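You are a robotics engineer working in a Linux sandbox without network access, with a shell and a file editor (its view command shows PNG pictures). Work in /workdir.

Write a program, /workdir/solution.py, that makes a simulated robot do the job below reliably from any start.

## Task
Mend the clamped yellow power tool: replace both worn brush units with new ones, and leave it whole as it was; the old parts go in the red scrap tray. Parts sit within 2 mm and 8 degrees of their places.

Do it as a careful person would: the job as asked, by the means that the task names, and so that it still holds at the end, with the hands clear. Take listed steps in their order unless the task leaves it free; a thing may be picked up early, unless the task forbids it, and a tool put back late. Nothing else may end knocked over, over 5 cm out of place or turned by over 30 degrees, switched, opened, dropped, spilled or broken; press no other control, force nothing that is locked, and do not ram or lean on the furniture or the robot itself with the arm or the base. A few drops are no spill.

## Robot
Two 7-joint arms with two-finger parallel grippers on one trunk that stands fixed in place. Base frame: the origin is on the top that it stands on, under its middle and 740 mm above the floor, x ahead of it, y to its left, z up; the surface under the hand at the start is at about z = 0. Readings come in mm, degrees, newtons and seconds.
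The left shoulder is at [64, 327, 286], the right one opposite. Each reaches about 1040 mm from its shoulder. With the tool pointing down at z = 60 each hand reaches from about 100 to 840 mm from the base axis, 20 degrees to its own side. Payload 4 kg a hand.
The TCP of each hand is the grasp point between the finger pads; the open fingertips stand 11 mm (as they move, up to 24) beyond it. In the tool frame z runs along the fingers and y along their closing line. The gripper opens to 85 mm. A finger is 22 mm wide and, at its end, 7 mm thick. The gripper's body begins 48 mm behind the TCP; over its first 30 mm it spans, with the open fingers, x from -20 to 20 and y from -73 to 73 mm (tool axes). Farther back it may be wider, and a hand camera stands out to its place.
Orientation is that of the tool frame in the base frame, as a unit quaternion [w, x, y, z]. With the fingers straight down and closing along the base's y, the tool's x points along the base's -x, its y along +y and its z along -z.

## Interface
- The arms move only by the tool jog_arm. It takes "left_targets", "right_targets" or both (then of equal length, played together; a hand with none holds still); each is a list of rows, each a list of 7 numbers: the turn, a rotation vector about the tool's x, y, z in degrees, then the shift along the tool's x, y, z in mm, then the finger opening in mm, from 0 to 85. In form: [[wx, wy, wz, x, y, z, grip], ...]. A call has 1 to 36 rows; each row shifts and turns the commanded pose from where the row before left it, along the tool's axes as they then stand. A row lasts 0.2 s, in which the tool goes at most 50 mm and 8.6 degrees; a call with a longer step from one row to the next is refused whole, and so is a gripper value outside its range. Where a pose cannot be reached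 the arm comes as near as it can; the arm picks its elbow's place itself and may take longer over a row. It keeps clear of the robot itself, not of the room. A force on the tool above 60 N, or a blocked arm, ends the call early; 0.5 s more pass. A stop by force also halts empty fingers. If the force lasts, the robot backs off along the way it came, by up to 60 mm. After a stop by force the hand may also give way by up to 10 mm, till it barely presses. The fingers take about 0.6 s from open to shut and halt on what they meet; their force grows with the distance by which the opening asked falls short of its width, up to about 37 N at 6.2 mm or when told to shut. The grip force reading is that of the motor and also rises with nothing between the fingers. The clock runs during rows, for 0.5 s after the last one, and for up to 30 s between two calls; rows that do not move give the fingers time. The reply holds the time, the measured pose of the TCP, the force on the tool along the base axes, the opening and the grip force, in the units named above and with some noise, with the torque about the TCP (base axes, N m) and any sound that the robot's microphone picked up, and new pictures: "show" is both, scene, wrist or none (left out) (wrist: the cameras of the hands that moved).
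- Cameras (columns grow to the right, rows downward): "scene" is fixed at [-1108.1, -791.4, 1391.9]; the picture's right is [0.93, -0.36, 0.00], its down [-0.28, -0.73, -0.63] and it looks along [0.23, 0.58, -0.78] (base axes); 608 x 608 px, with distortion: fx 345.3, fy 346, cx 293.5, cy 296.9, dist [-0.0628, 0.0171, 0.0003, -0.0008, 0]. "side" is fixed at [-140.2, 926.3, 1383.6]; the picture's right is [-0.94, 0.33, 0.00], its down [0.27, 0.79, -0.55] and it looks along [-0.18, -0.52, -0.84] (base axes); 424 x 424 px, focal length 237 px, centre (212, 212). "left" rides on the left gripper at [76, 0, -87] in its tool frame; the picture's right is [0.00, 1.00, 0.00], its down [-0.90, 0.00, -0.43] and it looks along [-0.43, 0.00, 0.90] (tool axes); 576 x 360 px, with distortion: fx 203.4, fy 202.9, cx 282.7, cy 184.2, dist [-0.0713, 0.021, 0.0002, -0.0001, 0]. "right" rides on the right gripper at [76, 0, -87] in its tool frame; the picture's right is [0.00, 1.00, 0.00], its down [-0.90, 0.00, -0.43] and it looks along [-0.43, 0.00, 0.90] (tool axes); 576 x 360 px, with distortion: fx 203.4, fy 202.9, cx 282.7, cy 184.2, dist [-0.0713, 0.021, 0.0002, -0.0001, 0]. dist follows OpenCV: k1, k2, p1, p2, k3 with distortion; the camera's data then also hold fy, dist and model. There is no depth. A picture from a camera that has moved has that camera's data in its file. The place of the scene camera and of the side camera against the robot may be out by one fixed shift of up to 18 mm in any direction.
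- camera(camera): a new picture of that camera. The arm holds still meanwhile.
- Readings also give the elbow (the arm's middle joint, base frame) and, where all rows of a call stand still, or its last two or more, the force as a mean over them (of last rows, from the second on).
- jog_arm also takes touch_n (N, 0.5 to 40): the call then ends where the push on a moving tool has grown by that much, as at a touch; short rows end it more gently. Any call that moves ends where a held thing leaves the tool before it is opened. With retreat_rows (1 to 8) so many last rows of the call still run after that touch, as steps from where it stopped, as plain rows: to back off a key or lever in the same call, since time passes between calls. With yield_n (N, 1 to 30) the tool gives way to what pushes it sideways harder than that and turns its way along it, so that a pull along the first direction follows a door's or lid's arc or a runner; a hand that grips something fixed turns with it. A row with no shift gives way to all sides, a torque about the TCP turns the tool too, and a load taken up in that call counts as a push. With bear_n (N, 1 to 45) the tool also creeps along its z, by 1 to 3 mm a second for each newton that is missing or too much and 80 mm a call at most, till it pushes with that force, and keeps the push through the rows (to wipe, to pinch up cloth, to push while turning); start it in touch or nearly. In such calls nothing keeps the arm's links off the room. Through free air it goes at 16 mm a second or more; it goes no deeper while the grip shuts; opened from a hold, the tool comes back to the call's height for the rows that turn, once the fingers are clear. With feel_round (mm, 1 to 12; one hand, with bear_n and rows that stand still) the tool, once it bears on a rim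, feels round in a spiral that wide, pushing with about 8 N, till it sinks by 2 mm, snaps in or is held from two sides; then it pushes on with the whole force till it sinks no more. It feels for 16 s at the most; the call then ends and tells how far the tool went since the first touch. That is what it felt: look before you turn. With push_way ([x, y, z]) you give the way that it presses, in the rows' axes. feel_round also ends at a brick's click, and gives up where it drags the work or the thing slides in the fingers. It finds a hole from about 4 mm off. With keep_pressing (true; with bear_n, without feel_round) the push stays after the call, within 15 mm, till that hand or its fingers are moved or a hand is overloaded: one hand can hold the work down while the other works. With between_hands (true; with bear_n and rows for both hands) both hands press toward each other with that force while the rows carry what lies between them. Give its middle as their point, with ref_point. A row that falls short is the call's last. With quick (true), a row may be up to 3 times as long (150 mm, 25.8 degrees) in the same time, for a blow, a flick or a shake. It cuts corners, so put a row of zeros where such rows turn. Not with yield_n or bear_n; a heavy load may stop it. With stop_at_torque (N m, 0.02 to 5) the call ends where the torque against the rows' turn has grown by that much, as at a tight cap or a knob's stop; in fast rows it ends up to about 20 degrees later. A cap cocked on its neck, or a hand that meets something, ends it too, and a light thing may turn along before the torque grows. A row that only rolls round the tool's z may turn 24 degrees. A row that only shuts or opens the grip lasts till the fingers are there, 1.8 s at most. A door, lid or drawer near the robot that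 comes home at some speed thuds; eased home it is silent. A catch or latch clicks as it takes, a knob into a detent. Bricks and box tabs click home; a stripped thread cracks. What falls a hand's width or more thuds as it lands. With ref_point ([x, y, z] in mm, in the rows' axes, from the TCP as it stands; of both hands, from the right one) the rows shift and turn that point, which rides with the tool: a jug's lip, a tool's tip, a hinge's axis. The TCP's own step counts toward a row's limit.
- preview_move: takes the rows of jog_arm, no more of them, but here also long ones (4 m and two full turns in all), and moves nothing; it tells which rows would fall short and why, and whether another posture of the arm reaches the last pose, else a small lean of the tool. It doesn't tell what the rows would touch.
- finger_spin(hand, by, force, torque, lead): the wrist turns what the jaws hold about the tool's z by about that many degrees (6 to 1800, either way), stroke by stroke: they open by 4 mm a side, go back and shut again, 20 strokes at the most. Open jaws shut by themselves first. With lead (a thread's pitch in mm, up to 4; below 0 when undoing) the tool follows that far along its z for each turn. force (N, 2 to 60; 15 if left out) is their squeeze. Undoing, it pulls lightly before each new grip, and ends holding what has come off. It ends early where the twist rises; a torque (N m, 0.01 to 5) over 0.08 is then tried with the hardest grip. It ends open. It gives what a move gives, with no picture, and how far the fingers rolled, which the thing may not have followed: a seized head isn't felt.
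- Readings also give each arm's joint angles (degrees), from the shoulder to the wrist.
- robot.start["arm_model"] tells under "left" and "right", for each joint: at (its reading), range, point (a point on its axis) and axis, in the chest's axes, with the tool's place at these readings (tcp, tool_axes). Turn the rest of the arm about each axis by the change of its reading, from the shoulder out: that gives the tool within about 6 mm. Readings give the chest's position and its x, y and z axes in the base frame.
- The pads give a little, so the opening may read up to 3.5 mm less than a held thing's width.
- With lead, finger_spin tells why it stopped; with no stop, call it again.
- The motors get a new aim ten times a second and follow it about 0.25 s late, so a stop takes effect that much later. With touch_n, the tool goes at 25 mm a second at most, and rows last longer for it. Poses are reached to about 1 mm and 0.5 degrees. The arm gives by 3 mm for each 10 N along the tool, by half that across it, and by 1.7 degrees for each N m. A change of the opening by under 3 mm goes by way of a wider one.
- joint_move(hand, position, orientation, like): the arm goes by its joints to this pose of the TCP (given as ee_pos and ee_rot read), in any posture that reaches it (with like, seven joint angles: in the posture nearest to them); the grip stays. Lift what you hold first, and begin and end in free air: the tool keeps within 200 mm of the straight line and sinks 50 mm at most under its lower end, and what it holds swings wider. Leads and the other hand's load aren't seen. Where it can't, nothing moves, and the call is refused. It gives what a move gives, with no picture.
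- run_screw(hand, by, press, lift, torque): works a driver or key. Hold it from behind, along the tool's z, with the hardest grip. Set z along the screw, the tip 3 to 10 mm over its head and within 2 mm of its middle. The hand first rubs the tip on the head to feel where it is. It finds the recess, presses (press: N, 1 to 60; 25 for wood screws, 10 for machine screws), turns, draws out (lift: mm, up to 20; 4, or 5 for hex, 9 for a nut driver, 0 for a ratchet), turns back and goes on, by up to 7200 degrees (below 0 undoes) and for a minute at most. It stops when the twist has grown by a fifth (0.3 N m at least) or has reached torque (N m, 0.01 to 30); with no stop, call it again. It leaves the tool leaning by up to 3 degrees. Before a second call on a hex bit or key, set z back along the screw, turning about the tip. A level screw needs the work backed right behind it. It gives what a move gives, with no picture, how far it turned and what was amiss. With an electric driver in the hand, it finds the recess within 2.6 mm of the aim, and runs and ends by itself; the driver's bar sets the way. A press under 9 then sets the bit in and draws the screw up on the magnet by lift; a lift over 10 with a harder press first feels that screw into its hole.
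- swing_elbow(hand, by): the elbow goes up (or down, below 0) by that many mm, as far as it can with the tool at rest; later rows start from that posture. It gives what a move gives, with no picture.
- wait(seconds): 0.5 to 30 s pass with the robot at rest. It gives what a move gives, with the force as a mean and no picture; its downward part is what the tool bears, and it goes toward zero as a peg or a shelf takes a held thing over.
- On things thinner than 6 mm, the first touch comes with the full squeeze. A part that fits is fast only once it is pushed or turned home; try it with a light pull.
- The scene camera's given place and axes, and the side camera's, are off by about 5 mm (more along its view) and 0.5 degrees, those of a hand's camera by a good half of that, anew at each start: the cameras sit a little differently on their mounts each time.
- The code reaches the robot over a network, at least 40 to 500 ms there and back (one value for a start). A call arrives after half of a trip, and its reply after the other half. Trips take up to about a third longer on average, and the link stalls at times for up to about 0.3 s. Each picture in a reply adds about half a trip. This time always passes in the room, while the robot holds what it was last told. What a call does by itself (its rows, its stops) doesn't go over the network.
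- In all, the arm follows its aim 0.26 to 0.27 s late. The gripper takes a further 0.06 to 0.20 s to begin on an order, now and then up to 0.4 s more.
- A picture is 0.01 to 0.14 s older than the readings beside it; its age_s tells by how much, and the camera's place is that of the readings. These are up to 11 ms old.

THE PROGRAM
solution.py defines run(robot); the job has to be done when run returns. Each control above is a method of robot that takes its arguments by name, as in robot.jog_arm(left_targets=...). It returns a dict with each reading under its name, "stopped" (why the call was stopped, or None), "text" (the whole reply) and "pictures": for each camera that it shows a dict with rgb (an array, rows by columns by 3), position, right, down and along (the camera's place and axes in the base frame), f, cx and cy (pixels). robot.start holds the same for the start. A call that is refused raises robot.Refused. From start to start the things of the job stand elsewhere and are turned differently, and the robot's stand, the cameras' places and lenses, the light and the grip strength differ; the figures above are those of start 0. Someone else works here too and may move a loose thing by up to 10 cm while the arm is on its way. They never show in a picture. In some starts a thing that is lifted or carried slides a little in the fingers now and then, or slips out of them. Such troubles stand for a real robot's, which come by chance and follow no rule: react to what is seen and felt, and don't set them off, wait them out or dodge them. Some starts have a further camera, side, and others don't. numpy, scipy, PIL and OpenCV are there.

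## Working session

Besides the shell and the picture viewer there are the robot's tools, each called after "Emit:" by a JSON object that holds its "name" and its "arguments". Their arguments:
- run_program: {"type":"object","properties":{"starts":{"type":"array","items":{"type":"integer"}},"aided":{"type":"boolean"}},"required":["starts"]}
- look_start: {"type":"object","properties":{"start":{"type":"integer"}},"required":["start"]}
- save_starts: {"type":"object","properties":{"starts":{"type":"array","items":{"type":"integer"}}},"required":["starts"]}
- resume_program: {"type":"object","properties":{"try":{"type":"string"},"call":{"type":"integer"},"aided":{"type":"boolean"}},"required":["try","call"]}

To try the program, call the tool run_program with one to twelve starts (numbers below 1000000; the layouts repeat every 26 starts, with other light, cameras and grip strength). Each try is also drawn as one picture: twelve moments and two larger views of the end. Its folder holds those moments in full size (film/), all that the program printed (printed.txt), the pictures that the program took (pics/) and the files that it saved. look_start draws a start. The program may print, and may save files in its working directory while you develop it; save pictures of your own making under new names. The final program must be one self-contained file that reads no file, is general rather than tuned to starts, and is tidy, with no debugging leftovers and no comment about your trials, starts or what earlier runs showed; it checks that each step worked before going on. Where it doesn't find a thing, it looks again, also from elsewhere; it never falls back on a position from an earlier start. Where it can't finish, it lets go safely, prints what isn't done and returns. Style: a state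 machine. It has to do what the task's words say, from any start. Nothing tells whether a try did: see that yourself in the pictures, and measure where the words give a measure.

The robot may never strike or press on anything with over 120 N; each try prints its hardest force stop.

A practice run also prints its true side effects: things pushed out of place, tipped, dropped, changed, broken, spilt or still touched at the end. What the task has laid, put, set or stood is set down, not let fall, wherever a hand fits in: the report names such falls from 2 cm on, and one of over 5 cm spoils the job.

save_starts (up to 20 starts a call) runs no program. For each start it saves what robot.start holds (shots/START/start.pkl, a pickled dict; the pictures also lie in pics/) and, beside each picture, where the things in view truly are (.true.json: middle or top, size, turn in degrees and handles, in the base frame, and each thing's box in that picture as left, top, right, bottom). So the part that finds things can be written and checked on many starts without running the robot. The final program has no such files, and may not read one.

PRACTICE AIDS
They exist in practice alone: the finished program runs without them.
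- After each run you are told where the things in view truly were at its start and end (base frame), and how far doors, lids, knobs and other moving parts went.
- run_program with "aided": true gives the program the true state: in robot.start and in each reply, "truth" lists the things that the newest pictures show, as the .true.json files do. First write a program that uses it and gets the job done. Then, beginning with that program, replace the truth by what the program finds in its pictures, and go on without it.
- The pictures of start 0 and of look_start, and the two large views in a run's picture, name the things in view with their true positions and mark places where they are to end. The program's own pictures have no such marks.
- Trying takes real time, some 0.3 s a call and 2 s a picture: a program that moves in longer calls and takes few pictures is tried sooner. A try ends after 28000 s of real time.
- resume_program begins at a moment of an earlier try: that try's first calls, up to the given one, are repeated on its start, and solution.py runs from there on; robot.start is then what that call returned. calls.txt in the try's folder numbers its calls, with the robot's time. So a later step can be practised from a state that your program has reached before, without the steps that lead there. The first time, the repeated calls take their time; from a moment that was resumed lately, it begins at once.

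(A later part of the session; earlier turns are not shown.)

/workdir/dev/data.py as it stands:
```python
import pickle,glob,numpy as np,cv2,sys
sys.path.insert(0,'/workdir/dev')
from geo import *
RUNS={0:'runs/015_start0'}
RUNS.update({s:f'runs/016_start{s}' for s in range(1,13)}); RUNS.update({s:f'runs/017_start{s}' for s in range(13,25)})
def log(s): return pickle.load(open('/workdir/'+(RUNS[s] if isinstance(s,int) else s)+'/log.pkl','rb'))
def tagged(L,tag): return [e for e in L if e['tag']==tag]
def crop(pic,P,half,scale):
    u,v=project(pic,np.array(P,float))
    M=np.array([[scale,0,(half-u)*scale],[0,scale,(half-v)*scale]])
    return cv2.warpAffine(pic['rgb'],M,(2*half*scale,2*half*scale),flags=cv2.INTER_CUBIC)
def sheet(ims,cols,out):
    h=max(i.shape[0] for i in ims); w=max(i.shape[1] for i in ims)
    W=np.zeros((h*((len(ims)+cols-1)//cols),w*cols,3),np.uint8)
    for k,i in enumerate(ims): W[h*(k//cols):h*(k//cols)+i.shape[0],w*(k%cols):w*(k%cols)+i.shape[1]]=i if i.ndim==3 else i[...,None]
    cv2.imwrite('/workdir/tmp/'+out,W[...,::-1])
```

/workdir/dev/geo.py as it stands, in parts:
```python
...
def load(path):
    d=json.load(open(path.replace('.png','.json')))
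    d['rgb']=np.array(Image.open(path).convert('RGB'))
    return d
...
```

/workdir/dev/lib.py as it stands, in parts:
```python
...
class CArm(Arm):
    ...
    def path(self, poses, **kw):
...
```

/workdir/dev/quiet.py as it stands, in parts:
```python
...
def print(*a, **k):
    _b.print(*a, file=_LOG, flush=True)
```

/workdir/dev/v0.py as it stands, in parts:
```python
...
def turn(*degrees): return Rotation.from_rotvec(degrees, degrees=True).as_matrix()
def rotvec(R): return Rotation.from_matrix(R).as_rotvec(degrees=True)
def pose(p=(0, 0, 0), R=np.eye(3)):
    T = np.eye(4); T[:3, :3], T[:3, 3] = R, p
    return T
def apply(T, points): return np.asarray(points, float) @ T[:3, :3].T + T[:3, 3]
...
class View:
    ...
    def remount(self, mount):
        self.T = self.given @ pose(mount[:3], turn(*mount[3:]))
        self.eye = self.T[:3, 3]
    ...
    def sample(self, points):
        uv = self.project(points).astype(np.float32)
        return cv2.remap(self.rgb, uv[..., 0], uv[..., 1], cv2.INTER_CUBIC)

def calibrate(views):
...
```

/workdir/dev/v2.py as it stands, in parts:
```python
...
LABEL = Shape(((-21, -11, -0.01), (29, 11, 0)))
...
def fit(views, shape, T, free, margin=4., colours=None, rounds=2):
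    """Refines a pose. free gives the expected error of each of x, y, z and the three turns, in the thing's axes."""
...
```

View /workdir/tmp/m1.png

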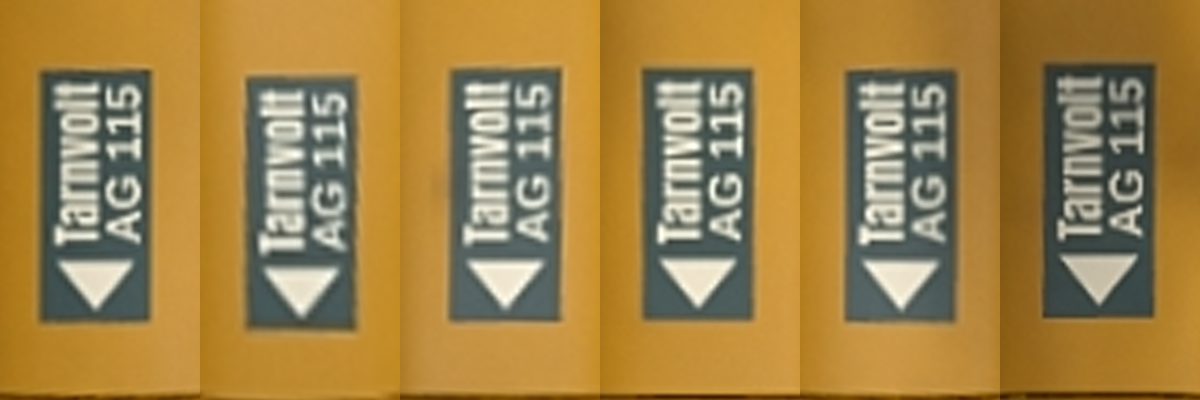

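```bash
cd /workdir; cat > dev/c6.py <<'E'
import sys,time; sys.path.insert(0,'/workdir/dev')
from data import log,tagged,sheet,pickle
from v2 import *
np.set_printoptions(suppress=True,linewidth=200)
M=pickle.load(open('/workdir/tmp/cal.pkl','rb'))
def yaw(T): return np.degrees(np.arctan2(T[1,0],T[0,0]))
out={}
for s in range(25):
    L=log(s); m=M[s][0]
    vs=[View(e['pic'],m) for e in L[1:7]]
    T1,q=fit(vs,LABEL,pose((150.7,5,82),turn(0,0,90)),(5,5,5,0,0,5),5,vec((1,),(0,),(-1,)))
    T2,q=fit([View(e['pic'],M[s][1]) for e in L[1:7]],LABEL,pose((150.7,5,82),turn(0,0,90)),(5,5,5,0,0,5),5,vec((1,),(0,),(-1,)))
    out[s]=T1
    c=[t for t in L[0]['truth'] if 'cover' in t['name']][0]
    print(s,np.round(T1[:3,3],2),'%.2f'%yaw(T1),np.round(T2[:3,3],2),c['centre'],'at',tagged(L,'cover_at')[0]['p'],'grip',tagged(L,'cover_gripped')[0]['p'],[e['p'] for e in tagged(L,'new_in')],flush=True)
pickle.dump(out,open('/workdir/tmp/label.pkl','wb'))
E
python dev/c6.py; grep -c RIM runs/01[567]*/log.txt
```

```text
0 [149.89   5.43  82.41] 90.00 [149.89   5.41  82.39] [151.0, 5.0, 68.0] at [150.5   4.5  77.4] grip [151.    4.8  77.9] [array([171.6,  17.1,  87.2]), array([129.9,  16.9,  87.5])]
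1 [151.07   4.26  82.54] 89.90 [151.08   4.27  82.55] [151.0, 5.0, 68.0] at [150.4   5.1  77.7] grip [150.9   5.1  78. ] [array([171.2,  17.3,  87. ]), array([129.9,  17.5,  87.3])]
2 [150.97   6.73  82.58] 89.95 [150.98   6.72  82.54] [151.0, 5.0, 68.0] at [150.6   5.7  78.3] grip [151.1   5.6  78.7] [array([172.2,  16.6,  86.1]), array([130.5,  16.5,  94.9])]
3 [151.74   4.89  82.66] 89.97 [151.74   4.87  82.66] [151.0, 5.0, 68.0] at [150.8   4.9  78.3] grip [150.9   4.9  78.6] [array([173.2,  17.2,  89.2]), array([130.1,  17.2,  86.5])]
4 [152.1    4.91  82.37] 90.02 [152.11   4.93  82.39] [151.0, 5.0, 68.0] at [150.4   5.1  78. ] grip [151.2   5.   79. ] [array([172.5,  17.1,  87.2]), array([129.9,  16.4,  88.3])]
5 [151.62   6.17  82.52] 90.08 [151.63   6.16  82.51] [151.0, 5.0, 68.0] at [150.2   4.5  78.5] grip [150.8   4.7  78.7] [array([171.7,  16.7,  86.7]), array([129.2,  17.7,  86.6])]
6 [150.61   4.56  82.63] 90.06 [150.6    4.57  82.62] [151.0, 5.0, 68.0] at [151.7   5.3  77.4] grip [151.    5.2  77.5] [array([171.7,  17.3,  86.1]), array([130.1,  17.5,  86. ])]
7 [152.28   5.83  82.64] 90.09 [152.28   5.85  82.62] [151.0, 5.0, 68.0] at [151.    5.8  78.1] grip [151.2   5.8  78.3] [array([170.8,  17.2,  86.7]), array([129.9,  16.7,  87.2])]
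8 [151.88   5.48  82.68] 89.79 [151.92   5.51  82.75] [151.0, 5.0, 68.0] at [150.    5.4  78.6] grip [151.    5.4  79.1] [array([172.1,  17.1,  88.4]), array([129.6,  17.3,  86.8])]
9 [149.79   6.23  82.4 ] 89.85 [149.8    6.25  82.45] [151.0, 5.0, 68.0] at [151.    5.   78.4] grip [151.    5.   78.6] [array([174.1,  17.1,  87.6]), array([129.9,  17.2,  86.4])]
10 [151.66   4.37  82.69] 90.17 [151.63   4.33  82.61] [151.0, 5.0, 68.0] at [150.    5.3  78.2] grip [150.9   4.9  78.2] [array([173.4,  18. ,  87.6]), array([129.4,  16.3,  86.9])]
11 [150.14   5.16  82.76] 90.16 [150.12   5.15  82.7 ] [151.0, 5.0, 68.0] at [150.2   5.4  78.4] grip [150.9   5.5  78.7] [array([171.8,  17.3,  87.3]), array([129.8,  17.4,  85.9])]
12 [150.17   5.52  82.45] 90.05 [150.17   5.53  82.47] [151.0, 5.0, 68.0] at [150.9   5.5  78.1] grip [150.9   5.2  78. ] [array([172. ,  17.3,  86.9]), array([130.1,  16.8,  86.9])]
13 [151.91   4.51  82.87] 89.96 [151.99   4.54  82.93] [151.0, 5.0, 68.0] at [150.8   4.8  78.2] grip [150.9   4.8  78.3] [array([171.2,  17.2,  86.7]), array([130.2,  17.4,  87.1])]
14 [151.1    6.75  82.39] 89.92 [151.11   6.75  82.39] [151.0, 5.0, 68.0] at [150.4   6.2  78.1] grip [151.    5.8  78.4] [array([171.1,  17.2,  86.8]), array([131.9,  16.5,  86.8])]
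15 [149.68   6.29  82.46] 90.25 [149.65   6.28  82.39] [151.0, 5.0, 68.0] at [151.5   5.2  78.5] grip [151.    5.   78.6] [array([172.4,  17.2,  86.7]), array([128.7,  16.5,  87.1])]
16 [150.51   4.77  82.54] 90.01 [150.51   4.78  82.56] [151.0, 5.0, 68.0] at [149.8   4.9  77.6] grip [150.9   4.8  78. ] [array([172.5,  17.3,  86.8])]
17 [152.     5.96  82.34] 89.86 [152.03   5.97  82.46] [151.0, 5.0, 68.0] at [150.8   5.   78.6] grip [150.9   4.9  78.8] [array([171.9,  17.1,  86.8]), array([130.4,  17. ,  86.1])]
18 [151.87   6.31  82.71] 90.14 [151.83   6.29  82.6 ] [151.0, 5.0, 68.0] at [150.2   5.3  78.2] grip [151.1   4.8  78.5] [array([171.5,  17.5,  86.4]), array([130.2,  17.3,  87.5])]
19 [150.09   5.66  82.78] 90.05 [150.09   5.63  82.76] [151.0, 5.0, 68.0] at [151.3   4.7  77.3] grip [151.    4.6  77.4] [array([170.8,  16. ,  86.5]), array([129.4,  16.5,  86.1])]
20 [150.44   5.21  82.7 ] 90.04 [150.42   5.23  82.72] [151.0, 5.0, 68.0] at [150.8   4.2  78.1] grip [151.2   4.4  78.5] [array([171.6,  17.2,  86.8]), array([131.5,  17. ,  86.1])]
21 [150.82   6.29  82.38] 90.11 [150.77   6.28  82.28] [151.0, 5.0, 68.0] at [150.9   5.4  78. ] grip [150.9   5.4  78.1] [array([171.8,  17. ,  86.7])]
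22 [151.06   4.54  82.69] 89.97 [151.07   4.56  82.7 ] [151.0, 5.0, 68.0] at [150.8   4.5  78.2] grip [151.    4.5  78.3] [array([171.6,  17.2,  86.7]), array([129.1,  17.1,  86.1])]
23 [149.56   5.05  82.8 ] 89.98 [149.55   5.05  82.78] [151.0, 5.0, 68.0] at [150.9   5.2  78.1] grip [150.9   5.2  78.2] [array([172.1,  17. ,  86.8]), array([130. ,  17. ,  87.2])]
24 [150.05   6.16  82.68] 90.01 [150.05   6.17  82.73] [151.0, 5.0, 68.0] at [151.2   5.2  78.1] grip [151.    5.2  78.5] [array([171.3,  16.7,  86.9]), array([130.8,  17.1,  86.9])]
runs/016_start1/log.txt:0
runs/016_start10/log.txt:2
runs/016_start11/log.txt:0
runs/016_start12/log.txt:0
runs/016_start2/log.txt:1
runs/016_start3/log.txt:2
runs/016_start4/log.txt:0
runs/016_start5/log.txt:1
runs/016_start6/log.txt:1
runs/016_start7/log.txt:0
runs/016_start8/log.txt:0
runs/016_start9/log.txt:1
runs/017_start13/log.txt:0
runs/017_start14/log.txt:1
runs/017_start15/log.txt:0
runs/017_start16/log.txt:0
runs/017_start17/log.txt:0
runs/017_start18/log.txt:0
runs/017_start19/log.txt:1
runs/017_start20/log.txt:1
runs/017_start21/log.txt:0
runs/017_start22/log.txt:0
runs/017_start23/log.txt:0
runs/017_start24/log.txt:0
```

```bash
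cd /workdir; cat > dev/c7.py <<'E'
import sys,time; sys.path.insert(0,'/workdir/dev')
from data import log,tagged,sheet,pickle
from v2 import *
M=pickle.load(open('/workdir/tmp/cal.pkl','rb'))
ims=[]
for tag,i,z,c in (('cal',3,82.5,(151,10)),('open',0,71,(151,10))):
  for s in (23,7,14,1,15):
    L=log(s); m=M[s][0]
    v=View(tagged(L,tag)[i]['pic'],m)
    g=np.mgrid[60:-55:-0.2,36:-36:-0.2].transpose(1,2,0)
    P=apply(pose((*c,z),turn(0,0,90)),np.concatenate([g,0*g[...,:1]],-1))
    im=v.sample(P); im[::2,180]=(255,0,0); im[300,::2]=(255,0,0)
    ims.append(im)
sheet(ims,5,'m1.png')
E
python dev/c7.py
```

```text
(no output)
```

View /workdir/tmp/m1.png

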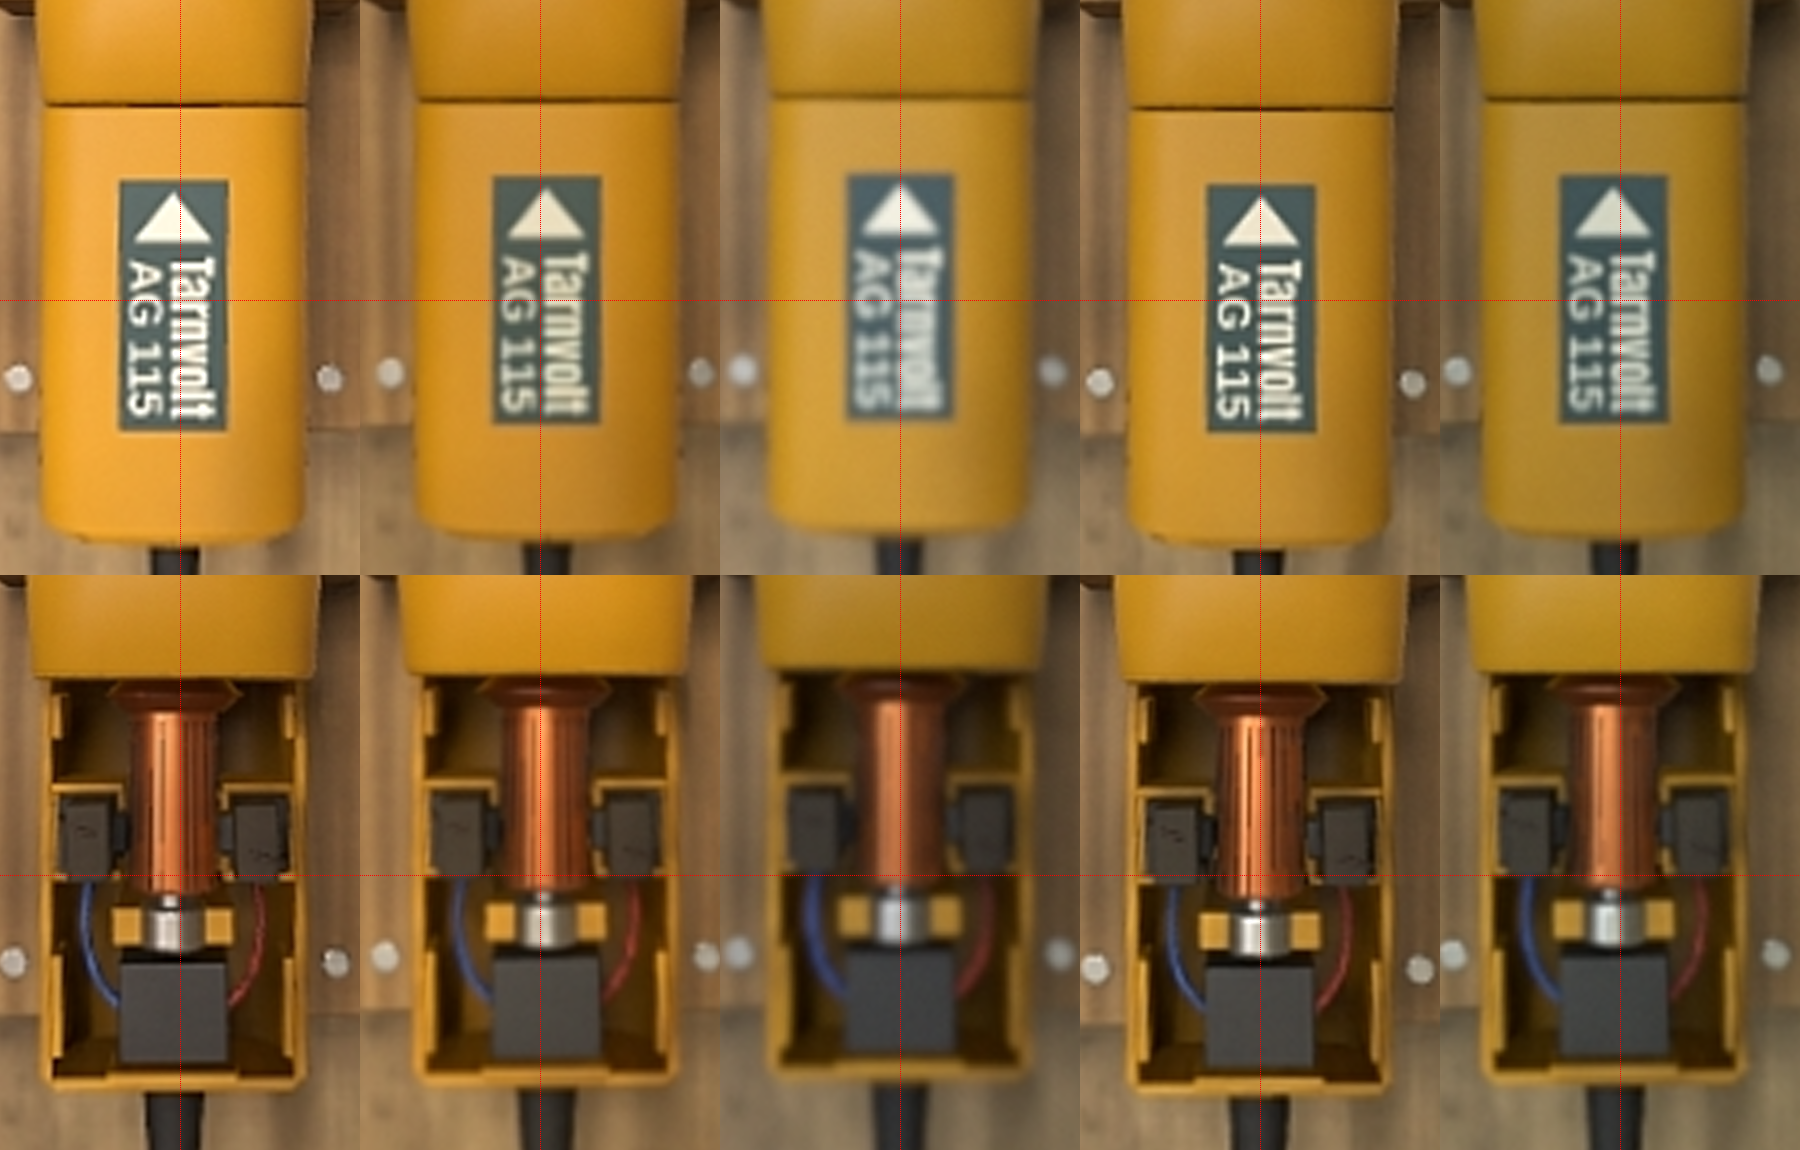

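```bash
cd /workdir; cat > dev/c7.py <<'E'
import sys,time; sys.path.insert(0,'/workdir/dev')
from data import log,tagged,sheet,pickle
from v2 import *
np.set_printoptions(suppress=True,linewidth=200,precision=2)
M=pickle.load(open('/workdir/tmp/cal.pkl','rb'))
LB=pickle.load(open('/workdir/tmp/label.pkl','rb'))
ims=[]
for tag,i in (('cover_gripped',0),('cover_held',1)):
  for s in (23,7,15,17):
    L=log(s); m=M[s][0]; e=tagged(L,tag)[i]
    v=View(e['pic'],m); Tt=pose(e['p'],e['R'])
    g=np.mgrid[60:-55:-0.2,-45:45:0.2].transpose(1,2,0)
    P=apply(Tt,np.concatenate([g,0*g[...,:1]-4],-1))
    im=v.sample(P); im[::2,225]=(255,0,0); im[300,::2]=(255,0,0)
    im=(255*(im/255.)**0.6).astype(np.uint8)
    ims.append(im)
sheet(ims,4,'m1.png')
for s in range(25):
    L=log(s); m=M[s][0]; o=[]
    for tag,i in (('cover_gripped',0),('cover_held',0),('cover_held',1),('cover_held2',0)):
        if not tagged(L,tag): continue
        e=tagged(L,tag)[i]; v=View(e['pic'],m); Tt=pose(e['p'],e['R'])
        T1,q=fit([v],LABEL,Tt@pose((0,0,-4),np.diag([1,-1,-1.])),(5,5,5,0,5,5),5,vec((1,),(0,),(-1,)))
        o.append((inv(Tt)@T1)[:3,3])
    e=L[3]; v=View(e['pic']); 
    print(s,LB[s][:2,3]-(150.95,5.5),*o,(inv(pose(e['p'],e['R']))@v.given)[:3,3])
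E
python dev/c7.py
```

```text
0 [-1.06 -0.07] [ 0.83 -1.29 -4.79] [ 0.63 -1.19 -4.7 ] [ 0.94 -0.88 -4.96] [ 1.16 -0.96 -2.02] [ 76.8   -0.57 -86.3 ]
1 [ 0.12 -1.24] [-0.11  0.01 -4.96] [-0.44 -0.04 -5.18] [ 0.12 -0.18 -5.06] [-0.13 -0.16 -4.9 ] [ 76.11  -1.25 -86.81]
2 [0.02 1.23] [ 1.99 -0.49 -4.79] [ 2.11 -0.18 -4.7 ] [ 2.14 -0.45 -4.67] [ 2.5  0.  -5.6] [ 76.43   0.79 -86.66]
3 [ 0.79 -0.61] [ 0.65  0.94 -4.48] [ 0.55  0.76 -4.64] [ 0.86  0.92 -4.74] [ 1.85  0.97 -4.88] [ 75.83  -0.74 -87.43]
4 [ 1.15 -0.59] [ 0.18  0.54 -3.63] [ 0.16  1.01 -3.44] [ 0.48  0.76 -3.26] [0.4  2.35 2.02] [ 75.07  -0.39 -87.64]
5 [0.67 0.67] [ 2.52  0.86 -4.59] [ 2.47  0.66 -4.27] [ 2.19  0.87 -4.28] [ 2.34  0.91 -4.61] [ 75.93   0.88 -87.28]
6 [-0.34 -0.94] [-0.23 -0.4  -5.34] [-0.41 -0.76 -5.1 ] [-0.34 -0.27 -5.26] [ 0.18 -0.7  -4.62] [ 76.6   -1.31 -86.48]
7 [1.33 0.33] [ 0.58  1.05 -4.83] [ 0.54  1.2  -4.74] [ 0.54  0.9  -4.88] [ 1.2   1.45 -5.84] [ 75.58  -0.31 -87.34]
8 [ 0.93 -0.02] [-0.01  0.76 -3.26] [ 0.47  0.83 -3.47] [ 0.51  1.02 -3.75] [ 0.32  0.48 -4.04] [ 75.48  -0.4  -87.33]
9 [-1.16  0.73] [ 1.5  -1.07 -4.18] [ 1.22 -1.14 -4.06] [ 1.39 -1.05 -0.81] [ 1.27 -1.42 -4.69] [ 77.32   0.58 -86.3 ]
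10 [ 0.71 -1.13] [ 0.09  0.72 -5.52] [ 0.51  0.42 -5.33] [ 0.39  0.93 -5.6 ] [-0.46  0.65 -5.67] [ 75.83  -1.15 -86.92]
11 [-0.81 -0.34] [ 0.09 -0.64 -4.13] [-0.11 -0.55 -4.48] [ 0.11 -0.73 -4.26] [ 0.37 -0.53 -4.73] [ 77.13  -0.5  -86.18]
12 [-0.78  0.02] [ 0.35 -0.7  -4.65] [ 0.59 -0.8  -4.45] [ 0.59 -0.88 -4.37] [ 1.58 -0.17 -2.39] [ 77.01  -0.41 -85.88]
13 [ 0.96 -0.99] [ 0.23  0.93 -5.03] [ 0.18  0.77 -5.04] [ 0.32  1.08 -5.06] [-0.03  0.83 -5.21] [ 75.81  -0.94 -87.12]
14 [0.15 1.25] [ 1.38  0.05 -4.28] [ 1.06  0.04 -3.81] [ 1.66  0.14 -4.11] [ 0.39  0.08 -3.51] [ 76.19   1.17 -86.98]
15 [-1.27  0.79] [ 1.82 -1.32 -4.62] [ 2.02 -1.27 -4.37] [ 1.93 -1.32 -4.67] [ 1.76 -1.24 -5.04] [ 77.37   0.49 -85.98]
16 [-0.44 -0.73] [ 0.31 -0.38 -4.65] [-0.2  -0.6  -4.68] [-0.01 -0.75 -4.37] [ 76.7   -0.75 -86.94]
17 [1.05 0.46] [ 1.5   0.94 -3.25] [ 1.21  1.28 -3.  ] [ 0.98  0.95 -3.39] [ 0.66  1.27 -3.85] [ 75.98   0.66 -87.48]
18 [0.92 0.81] [ 1.72  0.59 -4.59] [ 1.42  0.74 -4.41] [ 1.57  0.9  -4.73] [ 2.    0.92 -4.64] [ 75.99   0.52 -87.44]
19 [-0.86  0.16] [ 1.28 -0.9  -4.93] [ 1.47 -1.06 -5.26] [ 1.33 -0.69 -5.28] [ 0.2  -1.28 -4.58] [ 77.2   -0.36 -86.  ]
20 [-0.51 -0.29] [ 1.06 -0.77 -4.34] [ 1.19 -0.76 -4.09] [ 1.12 -0.6  -4.3 ] [ 1.49 -0.5  -4.94] [ 76.93  -0.67 -86.23]
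21 [-0.13  0.79] [ 1.59  0.2  -4.79] [ 1.57  0.1  -4.63] [ 1.54 -0.08 -4.54] [ 76.68   0.49 -86.61]
22 [ 0.11 -0.96] [ 0.39  0.03 -4.73] [ 0.25 -0.24 -4.67] [ 0.41 -0.21 -4.63] [-0.52 -0.03 -4.89] [ 76.34  -1.29 -86.78]
23 [-1.39 -0.45] [ 0.46 -1.02 -5.25] [ 0.71 -1.24 -4.93] [ 0.54 -1.62 -4.84] [ 0.95 -1.48 -6.16] [ 77.4   -0.4  -86.01]
24 [-0.9   0.66] [ 1.66 -1.1  -4.86] [ 1.75 -0.99 -4.66] [ 1.38 -1.08 -5.15] [ 1.99 -1.05 -5.36] [ 77.21   0.52 -86.06]
```

View /workdir/tmp/m1.png

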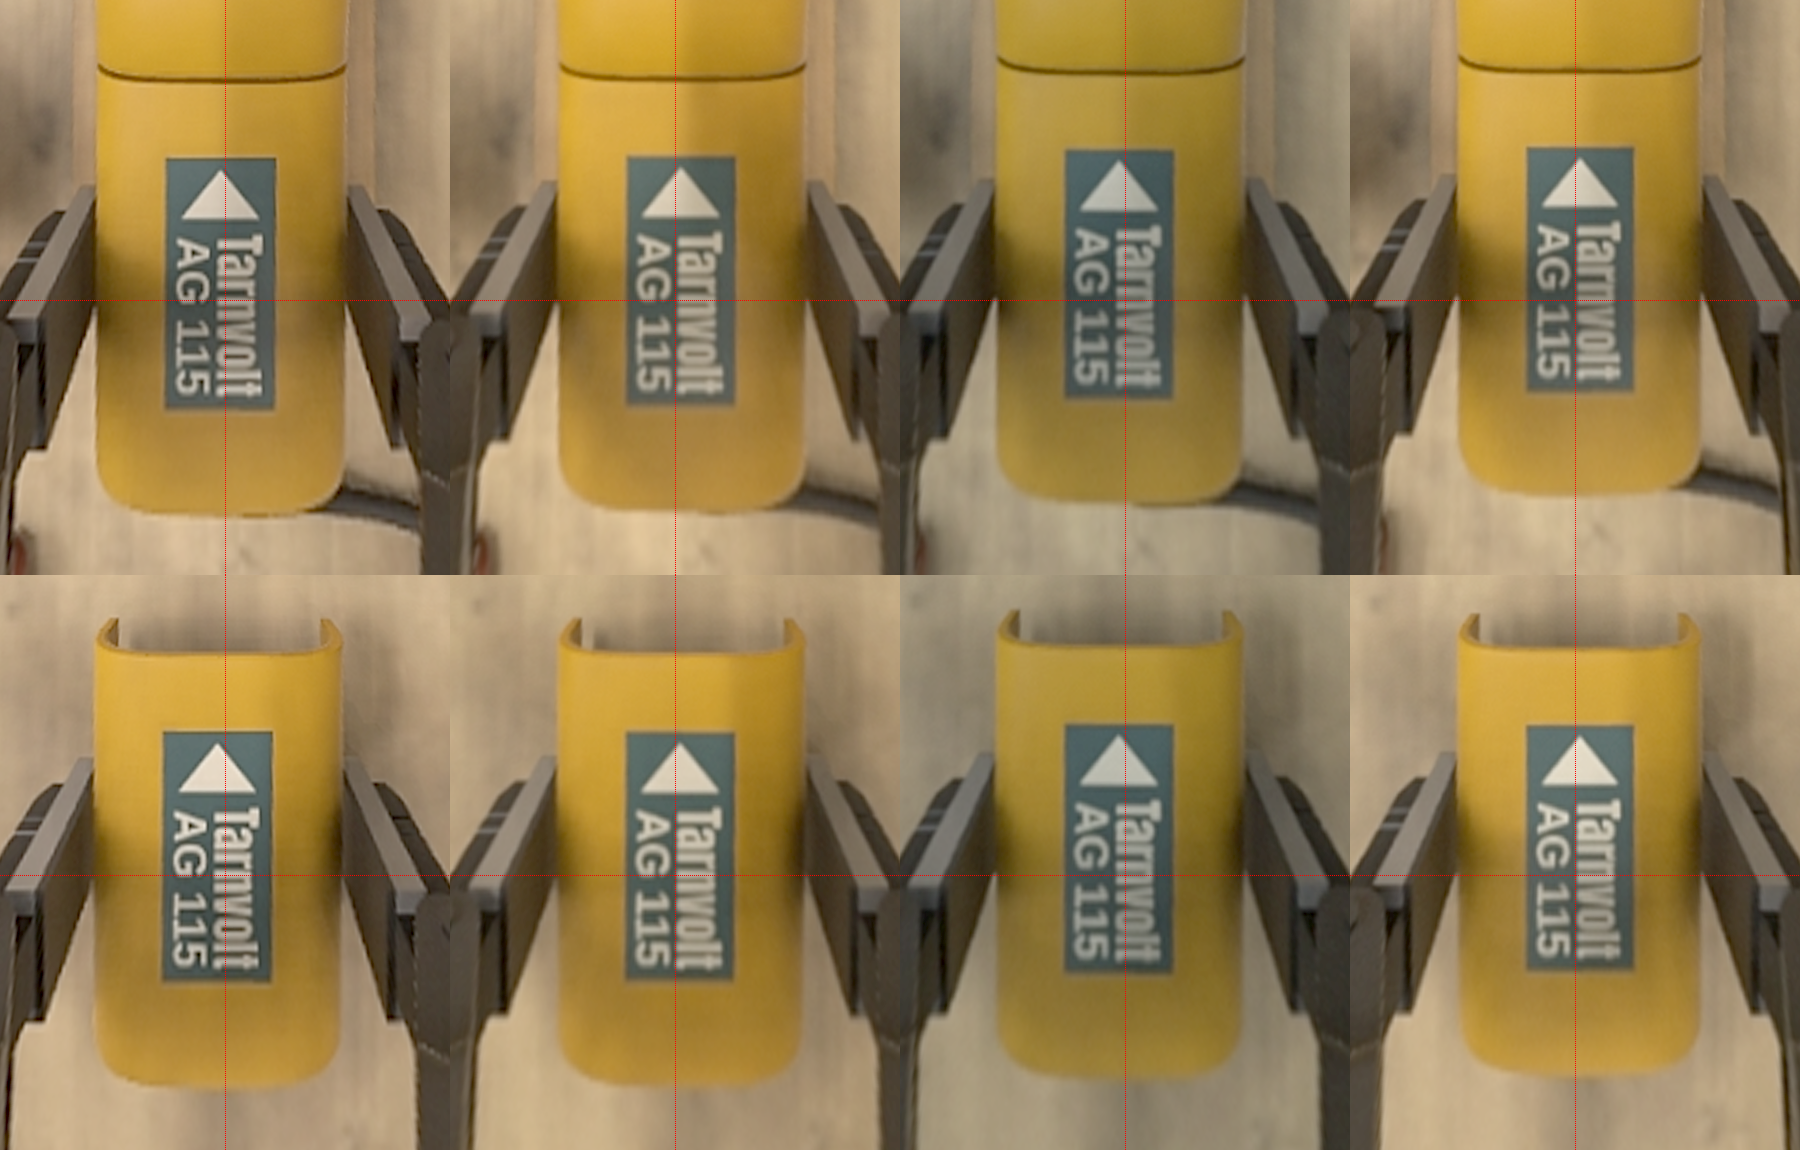

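```bash
cd /workdir; cat > dev/c7.py <<'E'
import sys,time; sys.path.insert(0,'/workdir/dev')
from data import log,tagged,sheet,pickle
from v2 import *
np.set_printoptions(suppress=True,linewidth=200,precision=2)
M=pickle.load(open('/workdir/tmp/cal.pkl','rb'))
LB=pickle.load(open('/workdir/tmp/label.pkl','rb'))
for s in range(25):
    L=log(s); o=[]
    for E in (L[:7],L):
        A=np.concatenate([np.c_[e['R'],np.eye(3)] for e in E]); b=np.concatenate([vec(*e['pic']['position'])-e['p'] for e in E])
        x=np.linalg.lstsq(A,b,rcond=None)[0]; o+=[x,np.std(A@x-b).round(2)]
    rr=np.array([rotvec(e['R'].T@View(e['pic']).given[:3,:3]) for e in L])
    print(s,*o,LB[s][:3,3]-x[3:],rr.mean(0),rr.std(0))
print(L[0]['pic']['position'],L[0]['pic']['right'],L[0]['p'])
E
python dev/c7.py
```

```text
0 [ 76.37  -0.06 -86.94  -0.91  -0.61  -0.1 ] 0.17 [ 76.35  -0.01 -86.87  -1.05  -0.65  -0.06] 0.18 [150.94   6.08  82.47] [-19.99 -19.91  88.42] [0.1  0.08 0.05]
1 [ 76.33   0.1  -86.84   0.1   -1.36   0.06] 0.15 [ 76.31  -0.03 -86.72   0.15  -1.31   0.15] 0.17 [150.92   5.56  82.39] [-19.97 -20.02  88.42] [0.05 0.06 0.05]
2 [ 76.39  -0.09 -86.52  -0.08   1.12   0.33] 0.2 [ 76.23  -0.05 -86.63  -0.14   1.2    0.19] 0.21 [151.11   5.53  82.38] [-19.98 -20.    88.42] [0.06 0.05 0.04]
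3 [ 76.37  -0.02 -86.79   0.98  -0.47  -0.06] 0.16 [ 76.35   0.   -86.66   1.01  -0.44   0.12] 0.17 [150.73   5.33  82.54] [-19.97 -20.05  88.33] [0.11 0.07 0.05]
4 [ 76.32   0.14 -86.95   1.1   -0.76  -0.26] 0.2 [ 76.3    0.02 -86.8    1.05  -0.69   0.  ] 0.2 [151.05   5.6   82.37] [-20.   -19.99  88.36] [0.05 0.04 0.03]
5 [ 76.25   0.13 -86.56   0.67   0.66   0.18] 0.12 [ 76.29   0.01 -86.65   0.59   0.72   0.15] 0.17 [151.04   5.46  82.37] [-19.99 -20.03  88.35] [0.06 0.06 0.05]
6 [ 76.41  -0.15 -86.5   -0.28  -0.93   0.24] 0.17 [ 76.33  -0.09 -86.59  -0.39  -0.84   0.16] 0.19 [151.     5.4   82.47] [-19.96 -20.03  88.37] [0.11 0.07 0.05]
7 [ 76.43   0.04 -86.41   1.23  -0.08   0.34] 0.14 [ 76.32  -0.02 -86.45   1.2   -0.08   0.36] 0.18 [151.08   5.91  82.27] [-20.   -19.94  88.39] [0.07 0.06 0.05]
8 [ 76.24   0.09 -86.43   1.03  -0.47   0.37] 0.15 [ 76.33   0.   -86.57   1.    -0.43   0.27] 0.16 [150.88   5.91  82.41] [-19.97 -19.97  88.51] [0.05 0.06 0.05]
9 [ 76.37  -0.12 -86.21  -0.66   0.59   0.61] 0.15 [ 76.42  -0.01 -86.72  -0.87   0.58   0.09] 0.19 [150.66   5.64  82.32] [-19.94 -20.    88.42] [0.07 0.08 0.05]
10 [ 76.35  -0.01 -86.73   0.6   -1.27  -0.  ] 0.16 [ 76.35  -0.01 -86.75   0.59  -1.19   0.04] 0.17 [151.08   5.56  82.66] [-19.99 -20.    88.29] [0.06 0.05 0.05]
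11 [ 76.23   0.09 -86.41  -0.84  -0.51   0.42] 0.14 [ 76.32  -0.04 -86.43  -0.83  -0.42   0.33] 0.14 [150.97   5.58  82.42] [-19.98 -20.01  88.35] [0.06 0.05 0.06]
12 [ 76.47   0.08 -86.8   -0.8   -0.47  -0.09] 0.13 [ 76.31  -0.01 -86.66  -0.8   -0.38   0.11] 0.18 [150.97   5.9   82.34] [-19.96 -19.95  88.39] [0.05 0.05 0.04]
13 [ 76.26   0.03 -86.63   0.79  -1.1    0.22] 0.16 [ 76.3   -0.04 -86.7    0.87  -1.     0.12] 0.17 [151.04   5.5   82.75] [-19.99 -20.02  88.4 ] [0.06 0.06 0.05]
14 [ 76.25  -0.08 -86.5    0.46   1.35   0.32] 0.17 [ 76.27  -0.05 -86.79   0.28   1.32   0.03] 0.21 [150.82   5.43  82.36] [-19.94 -20.03  88.4 ] [0.09 0.06 0.05]
15 [ 76.33   0.07 -86.63  -1.21   0.46   0.17] 0.15 [ 76.34  -0.07 -86.65  -1.12   0.58   0.16] 0.18 [150.8    5.71  82.3 ] [-19.99 -19.93  88.33] [0.07 0.06 0.05]
16 [ 76.43   0.01 -86.98  -0.44  -0.87  -0.21] 0.15 [ 76.35  -0.06 -86.74  -0.47  -0.88   0.04] 0.17 [150.98   5.65  82.51] [-19.97 -19.96  88.33] [0.05 0.05 0.05]
17 [ 76.25  -0.05 -86.26   1.17   0.63   0.53] 0.18 [ 76.37  -0.   -86.57   1.09   0.62   0.22] 0.2 [150.91   5.33  82.12] [-19.97 -20.07  88.42] [0.08 0.05 0.04]
18 [ 76.35  -0.14 -86.57   0.65   0.63   0.14] 0.12 [ 76.31  -0.   -86.47   0.63   0.53   0.3 ] 0.18 [151.24   5.78  82.41] [-20.03 -19.95  88.35] [0.05 0.04 0.04]
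19 [ 76.14  -0.09 -86.54  -0.95  -0.04   0.37] 0.14 [ 76.31  -0.   -86.56  -0.89  -0.13   0.25] 0.18 [150.97   5.79  82.53] [-19.99 -19.95  88.39] [0.06 0.06 0.04]
20 [ 76.27  -0.12 -86.4   -0.73  -0.67   0.44] 0.17 [ 76.31   0.03 -86.74  -0.71  -0.7    0.04] 0.18 [151.14   5.9   82.65] [-20.   -19.95  88.43] [0.08 0.06 0.06]
21 [ 76.45  -0.08 -86.69  -0.06   0.89   0.14] 0.2 [ 76.33   0.03 -86.95  -0.19   0.94  -0.18] 0.23 [151.01   5.35  82.55] [-19.96 -20.05  88.32] [0.1  0.05 0.05]
22 [ 76.52  -0.03 -86.56   0.1   -1.26   0.22] 0.14 [ 76.35  -0.01 -86.61   0.    -1.29   0.15] 0.17 [151.06   5.84  82.54] [-20.   -19.97  88.4 ] [0.05 0.05 0.04]
23 [ 76.22  -0.   -86.56  -1.21  -0.34   0.29] 0.22 [ 76.24  -0.03 -86.64  -1.13  -0.37   0.17] 0.2 [150.69   5.42  82.63] [-19.92 -19.99  88.32] [0.1  0.1  0.05]
24 [ 76.31  -0.12 -86.69  -0.91   0.48   0.13] 0.16 [ 76.36  -0.07 -86.66  -0.86   0.37   0.16] 0.17 [150.91   5.78  82.52] [-19.99 -20.    88.37] [0.05 0.05 0.05]
[152.6 -19.1 386.7] [-0.  1. -0.] [229.9 -19.2 299.9]
```

```bash
cd /workdir; cat > dev/c7.py <<'E'
import sys,time; sys.path.insert(0,'/workdir/dev')
from data import log,tagged,sheet,pickle
from v2 import *
np.set_printoptions(suppress=True,linewidth=200,precision=2)
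def yaw(T): return np.degrees(np.arctan2(T[1,0],T[0,0]))
o=[]
for s in range(25):
    L=log(s)
    vs=[View(e['pic']) for e in L[:7]]
    m1,n1=calibrate(vs)
    nominal=inv(pose(L[0]['p'],L[0]['R']))@vs[0].given
    for v,e in zip(vs,L): v.given=pose(e['p'],e['R'])@nominal
    m2,n2=calibrate(vs)
    T1,q=fit(vs[1:],LABEL,pose((150.7,5,82),turn(0,0,90)),(5,5,5,0,0,5),5,vec((1,),(0,),(-1,)))
    inh=[]
    for tag,i in (('cover_gripped',0),('cover_held',0),('cover_held',1)):
        e=tagged(L,tag)[i]; v=View(e['pic']); v.given=nominal; v.remount(m2)
        T2,q=fit([v],LABEL,pose((0,0,-4),np.diag([1,-1,-1.])),(5,5,5,0,5,5),5,vec((1,),(0,),(-1,)))
        inh.append(T2[:3,3])
    print(s,n1,n2,T1[:3,3],'%.2f'%yaw(T1),*inh,flush=True); o.append(np.r_[T1[:3,3],yaw(T1),inh[0]])
print(np.mean(o,0),np.std(o,0))
E
python dev/c7.py
```

```text
0 960 950 [150.95   5.7   82.73] 89.94 [ 1.35  0.05 -4.  ] [ 1.35  0.05 -4.02] [ 1.46  0.1  -4.07]
1 964 958 [151.05   5.76  82.58] 89.85 [ 1.14  0.01 -5.13] [ 1.13 -0.   -5.12] [ 1.13  0.04 -5.11]
2 824 817 [150.95   5.65  82.28] 89.97 [ 0.98 -0.12 -4.35] [ 0.88 -0.14 -4.25] [ 0.88 -0.08 -4.23]
3 1002 999 [150.84   5.69  82.45] 89.96 [ 1.25 -0.05 -3.87] [ 1.23 -0.05 -3.85] [ 1.28 -0.   -3.92]
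4 1048 1044 [150.9    5.79  82.52] 90.09 [ 1.12 -0.11 -3.88] [ 1.11 -0.12 -3.85] [ 1.17 -0.07 -3.93]
5 910 903 [150.83   5.77  82.11] 89.99 [ 2.02 -0.01 -4.12] [ 1.98 -0.01 -4.07] [ 1.95  0.02 -4.05]
6 466 464 [151.08   5.82  82.28] 90.12 [ 0.73 -0.12 -4.65] [ 0.72 -0.1  -4.62] [ 0.73 -0.1  -4.65]
7 848 842 [150.97   5.75  82.3 ] 90.00 [ 0.8  -0.1  -4.71] [ 0.73 -0.1  -4.64] [ 0.88 -0.06 -4.76]
8 832 827 [150.88   5.79  82.44] 89.88 [ 0.7  -0.09 -3.05] [ 0.74 -0.09 -3.1 ] [ 0.8  -0.03 -3.12]
9 824 824 [150.81   5.7   82.08] 89.90 [ 0.8  -0.13 -3.45] [ 0.81 -0.12 -3.46] [ 0.78 -0.02  0.02]
10 980 979 [150.92   5.72  82.52] 90.03 [ 1.27 -0.06 -4.68] [ 1.24 -0.06 -4.63] [ 1.25 -0.03 -4.65]
11 945 942 [150.99   5.75  82.34] 90.13 [ 0.57  0.09 -3.84] [ 0.59  0.08 -3.87] [ 0.59  0.13 -3.83]
12 896 884 [151.08   5.84  82.63] 90.04 [ 1.34 -0.03 -5.14] [ 1.37 -0.02 -5.15] [ 1.4   0.02 -5.17]
13 886 941 [151.2    5.77  82.89] 90.08 [ 1.3   0.04 -5.04] [ 1.33  0.05 -5.06] [ 1.32  0.1  -5.03]
14 832 813 [150.98   5.75  82.44] 90.04 [ 0.5  -0.1  -4.79] [ 0.49 -0.11 -4.8 ] [ 0.51 -0.06 -4.8 ]
15 907 903 [150.96   5.78  82.42] 90.01 [ 1.56 -0.18 -4.22] [ 1.58 -0.15 -4.23] [ 1.58 -0.11 -4.24]
16 944 949 [151.07   5.68  82.67] 89.93 [ 1.06  0.13 -4.62] [ 1.07  0.12 -4.63] [ 1.1   0.17 -4.68]
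17 990 1013 [150.93   5.62  82.07] 89.95 [ 1.21 -0.12 -4.  ] [ 1.21 -0.12 -3.99] [ 1.16 -0.07 -3.91]
18 875 880 [150.95   5.52  82.03] 89.95 [ 0.63 -0.03 -3.81] [ 0.64 -0.04 -3.81] [ 0.79  0.   -3.92]
19 893 892 [151.     5.59  82.27] 89.87 [ 1.26 -0.28 -4.64] [ 1.22 -0.27 -4.58] [ 1.24 -0.22 -4.61]
20 1083 1040 [151.04   5.64  82.42] 89.99 [ 1.96 -0.21 -4.84] [ 1.96 -0.21 -4.82] [ 1.94 -0.17 -4.81]
21 672 671 [150.97   5.78  82.65] 89.96 [ 1.32 -0.16 -4.84] [ 1.28 -0.16 -4.78] [ 1.25 -0.14 -4.69]
22 815 817 [151.01   5.81  82.52] 89.93 [ 1.58 -0.22 -3.89] [ 1.57 -0.22 -3.88] [ 1.61 -0.16 -3.89]
23 922 916 [151.26   5.77  82.72] 89.97 [ 1.41  0.12 -4.68] [ 1.42  0.12 -4.68] [ 1.4   0.16 -4.65]
24 838 844 [151.03   5.74  82.59] 90.19 [ 0.95 -0.01 -4.44] [ 0.91 -0.   -4.37] [ 0.89  0.04 -4.35]
[150.99   5.73  82.44  89.99   1.15  -0.07  -4.35] [0.1  0.08 0.22 0.08 0.39 0.1  0.53]
```

```bash
cd /workdir; ls runs; ls runs/012*; cat runs/012*/printed.txt | cut -c1-220 | head -120
```

```text
002_start1
004_start16
005_start16
006_start16
007_start16
008_start16
009_start16
010_start16
011_start16
012_start16
013_start16
014_start16
015_start0
016_start1
016_start10
016_start11
016_start12
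016_start2
016_start3
016_start4
016_start5
016_start6
016_start7
016_start8
016_start9
017_start13
017_start14
017_start15
017_start16
017_start17
017_start18
017_start19
017_start20
017_start21
017_start22
017_start23
017_start24
018_start21
019_start1
020_start1
calls.txt
film
film.png
pics
printed.txt
solution.py
path [ 560. -180.  450.] err [-2.9  2.1  1.5] rot [-0.01 -0.36  0.12] f [-0.9 -1.  -1. ] tq [-0.02 -0.01  0.02] open 16.1 0.0 None ['heard: thud']
[52.0, 34.3, 1.6, 121.4, -11.9, -65.8, 4.0]
path [ 560. -180.  450.] err [-3.   2.1  1.4] rot [ 0.03 -0.25  0.12] f [-1.7 -1.  -1. ] tq [0.02 0.   0.  ] open 16.1 0.0 None []
path [ 574.  -192.   345.5] err [-0.4 -0.9 -0.6] rot [0.21 0.1  0.16] f [-0.2  0.4 -0.3] tq [-0.03 -0.02  0.  ] open 85.2 0.1 None []
path [ 585.4 -201.7  342.5] err [-0.7  1.7  0.2] rot [0.1  0.05 0.41] f [-4.1  1.8  0.7] tq [-0.01 -0.07  0.22] open 86.5 2.2 None []
path [ 574.  -192.   333.5] err [0.5 1.2 0. ] rot [0.13 0.12 0.23] f [-0.4  0.9 -0.2] tq [-0.04 -0.02  0.02] open 84.9 0.0 None []
path [ 560. -180.  450.] err [-3.4  4.9  4.2] rot [-0.36 -1.07  0.59] f [-6.8  4.5  1.4] tq [-0.24 -0.52  0.21] open 16.1 0.0 None []
path [ 574.  -192.   333.5] err [0.2 0.8 0.3] rot [0.21 0.1  0.16] f [ 0.3 -0.5  0.9] tq [-0.02 -0.03 -0.03] open 84.9 0.1 None []
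path [ 560. -180.  450.] err [-5.9  9.6  4.3] rot [-2.46 -3.68  3.03] f [-18.8  10.1  -4.8] tq [-1.51 -2.45  1.26] open 16.1 0.1 None []
path [ 574.  -192.   333.5] err [0.2 0.9 0.4] rot [0.21 0.1  0.16] f [-0.9  0.3  0.1] tq [-0.04  0.04  0.02] open 84.9 0.0 None []
path [ 560. -180.  450.] err [-29.2  14.2  16.4] rot [-4.09 -3.62  8.67] f [-46.2  27.   -4.5] tq [-3.1  -4.62  3.18] open 16.1 0.0 None []
path [ 574.  -192.   333.5] err [0.4 1.1 0.6] rot [0.1  0.05 0.21] f [-0.5  0.  -0.8] tq [-0.02 -0.02 -0.03] open 84.9 0.0 None []
path [ 560. -180.  450.] err [-23.9   8.1  23.6] rot [-6.51 -6.63 22.11] f [ 0.  -0.2  0.6] tq [0.11 0.02 0.05] open 16.1 0.0 stopped in row 6 (right hand): the force on the tool passed its limit at 60 N (the readings ar
```

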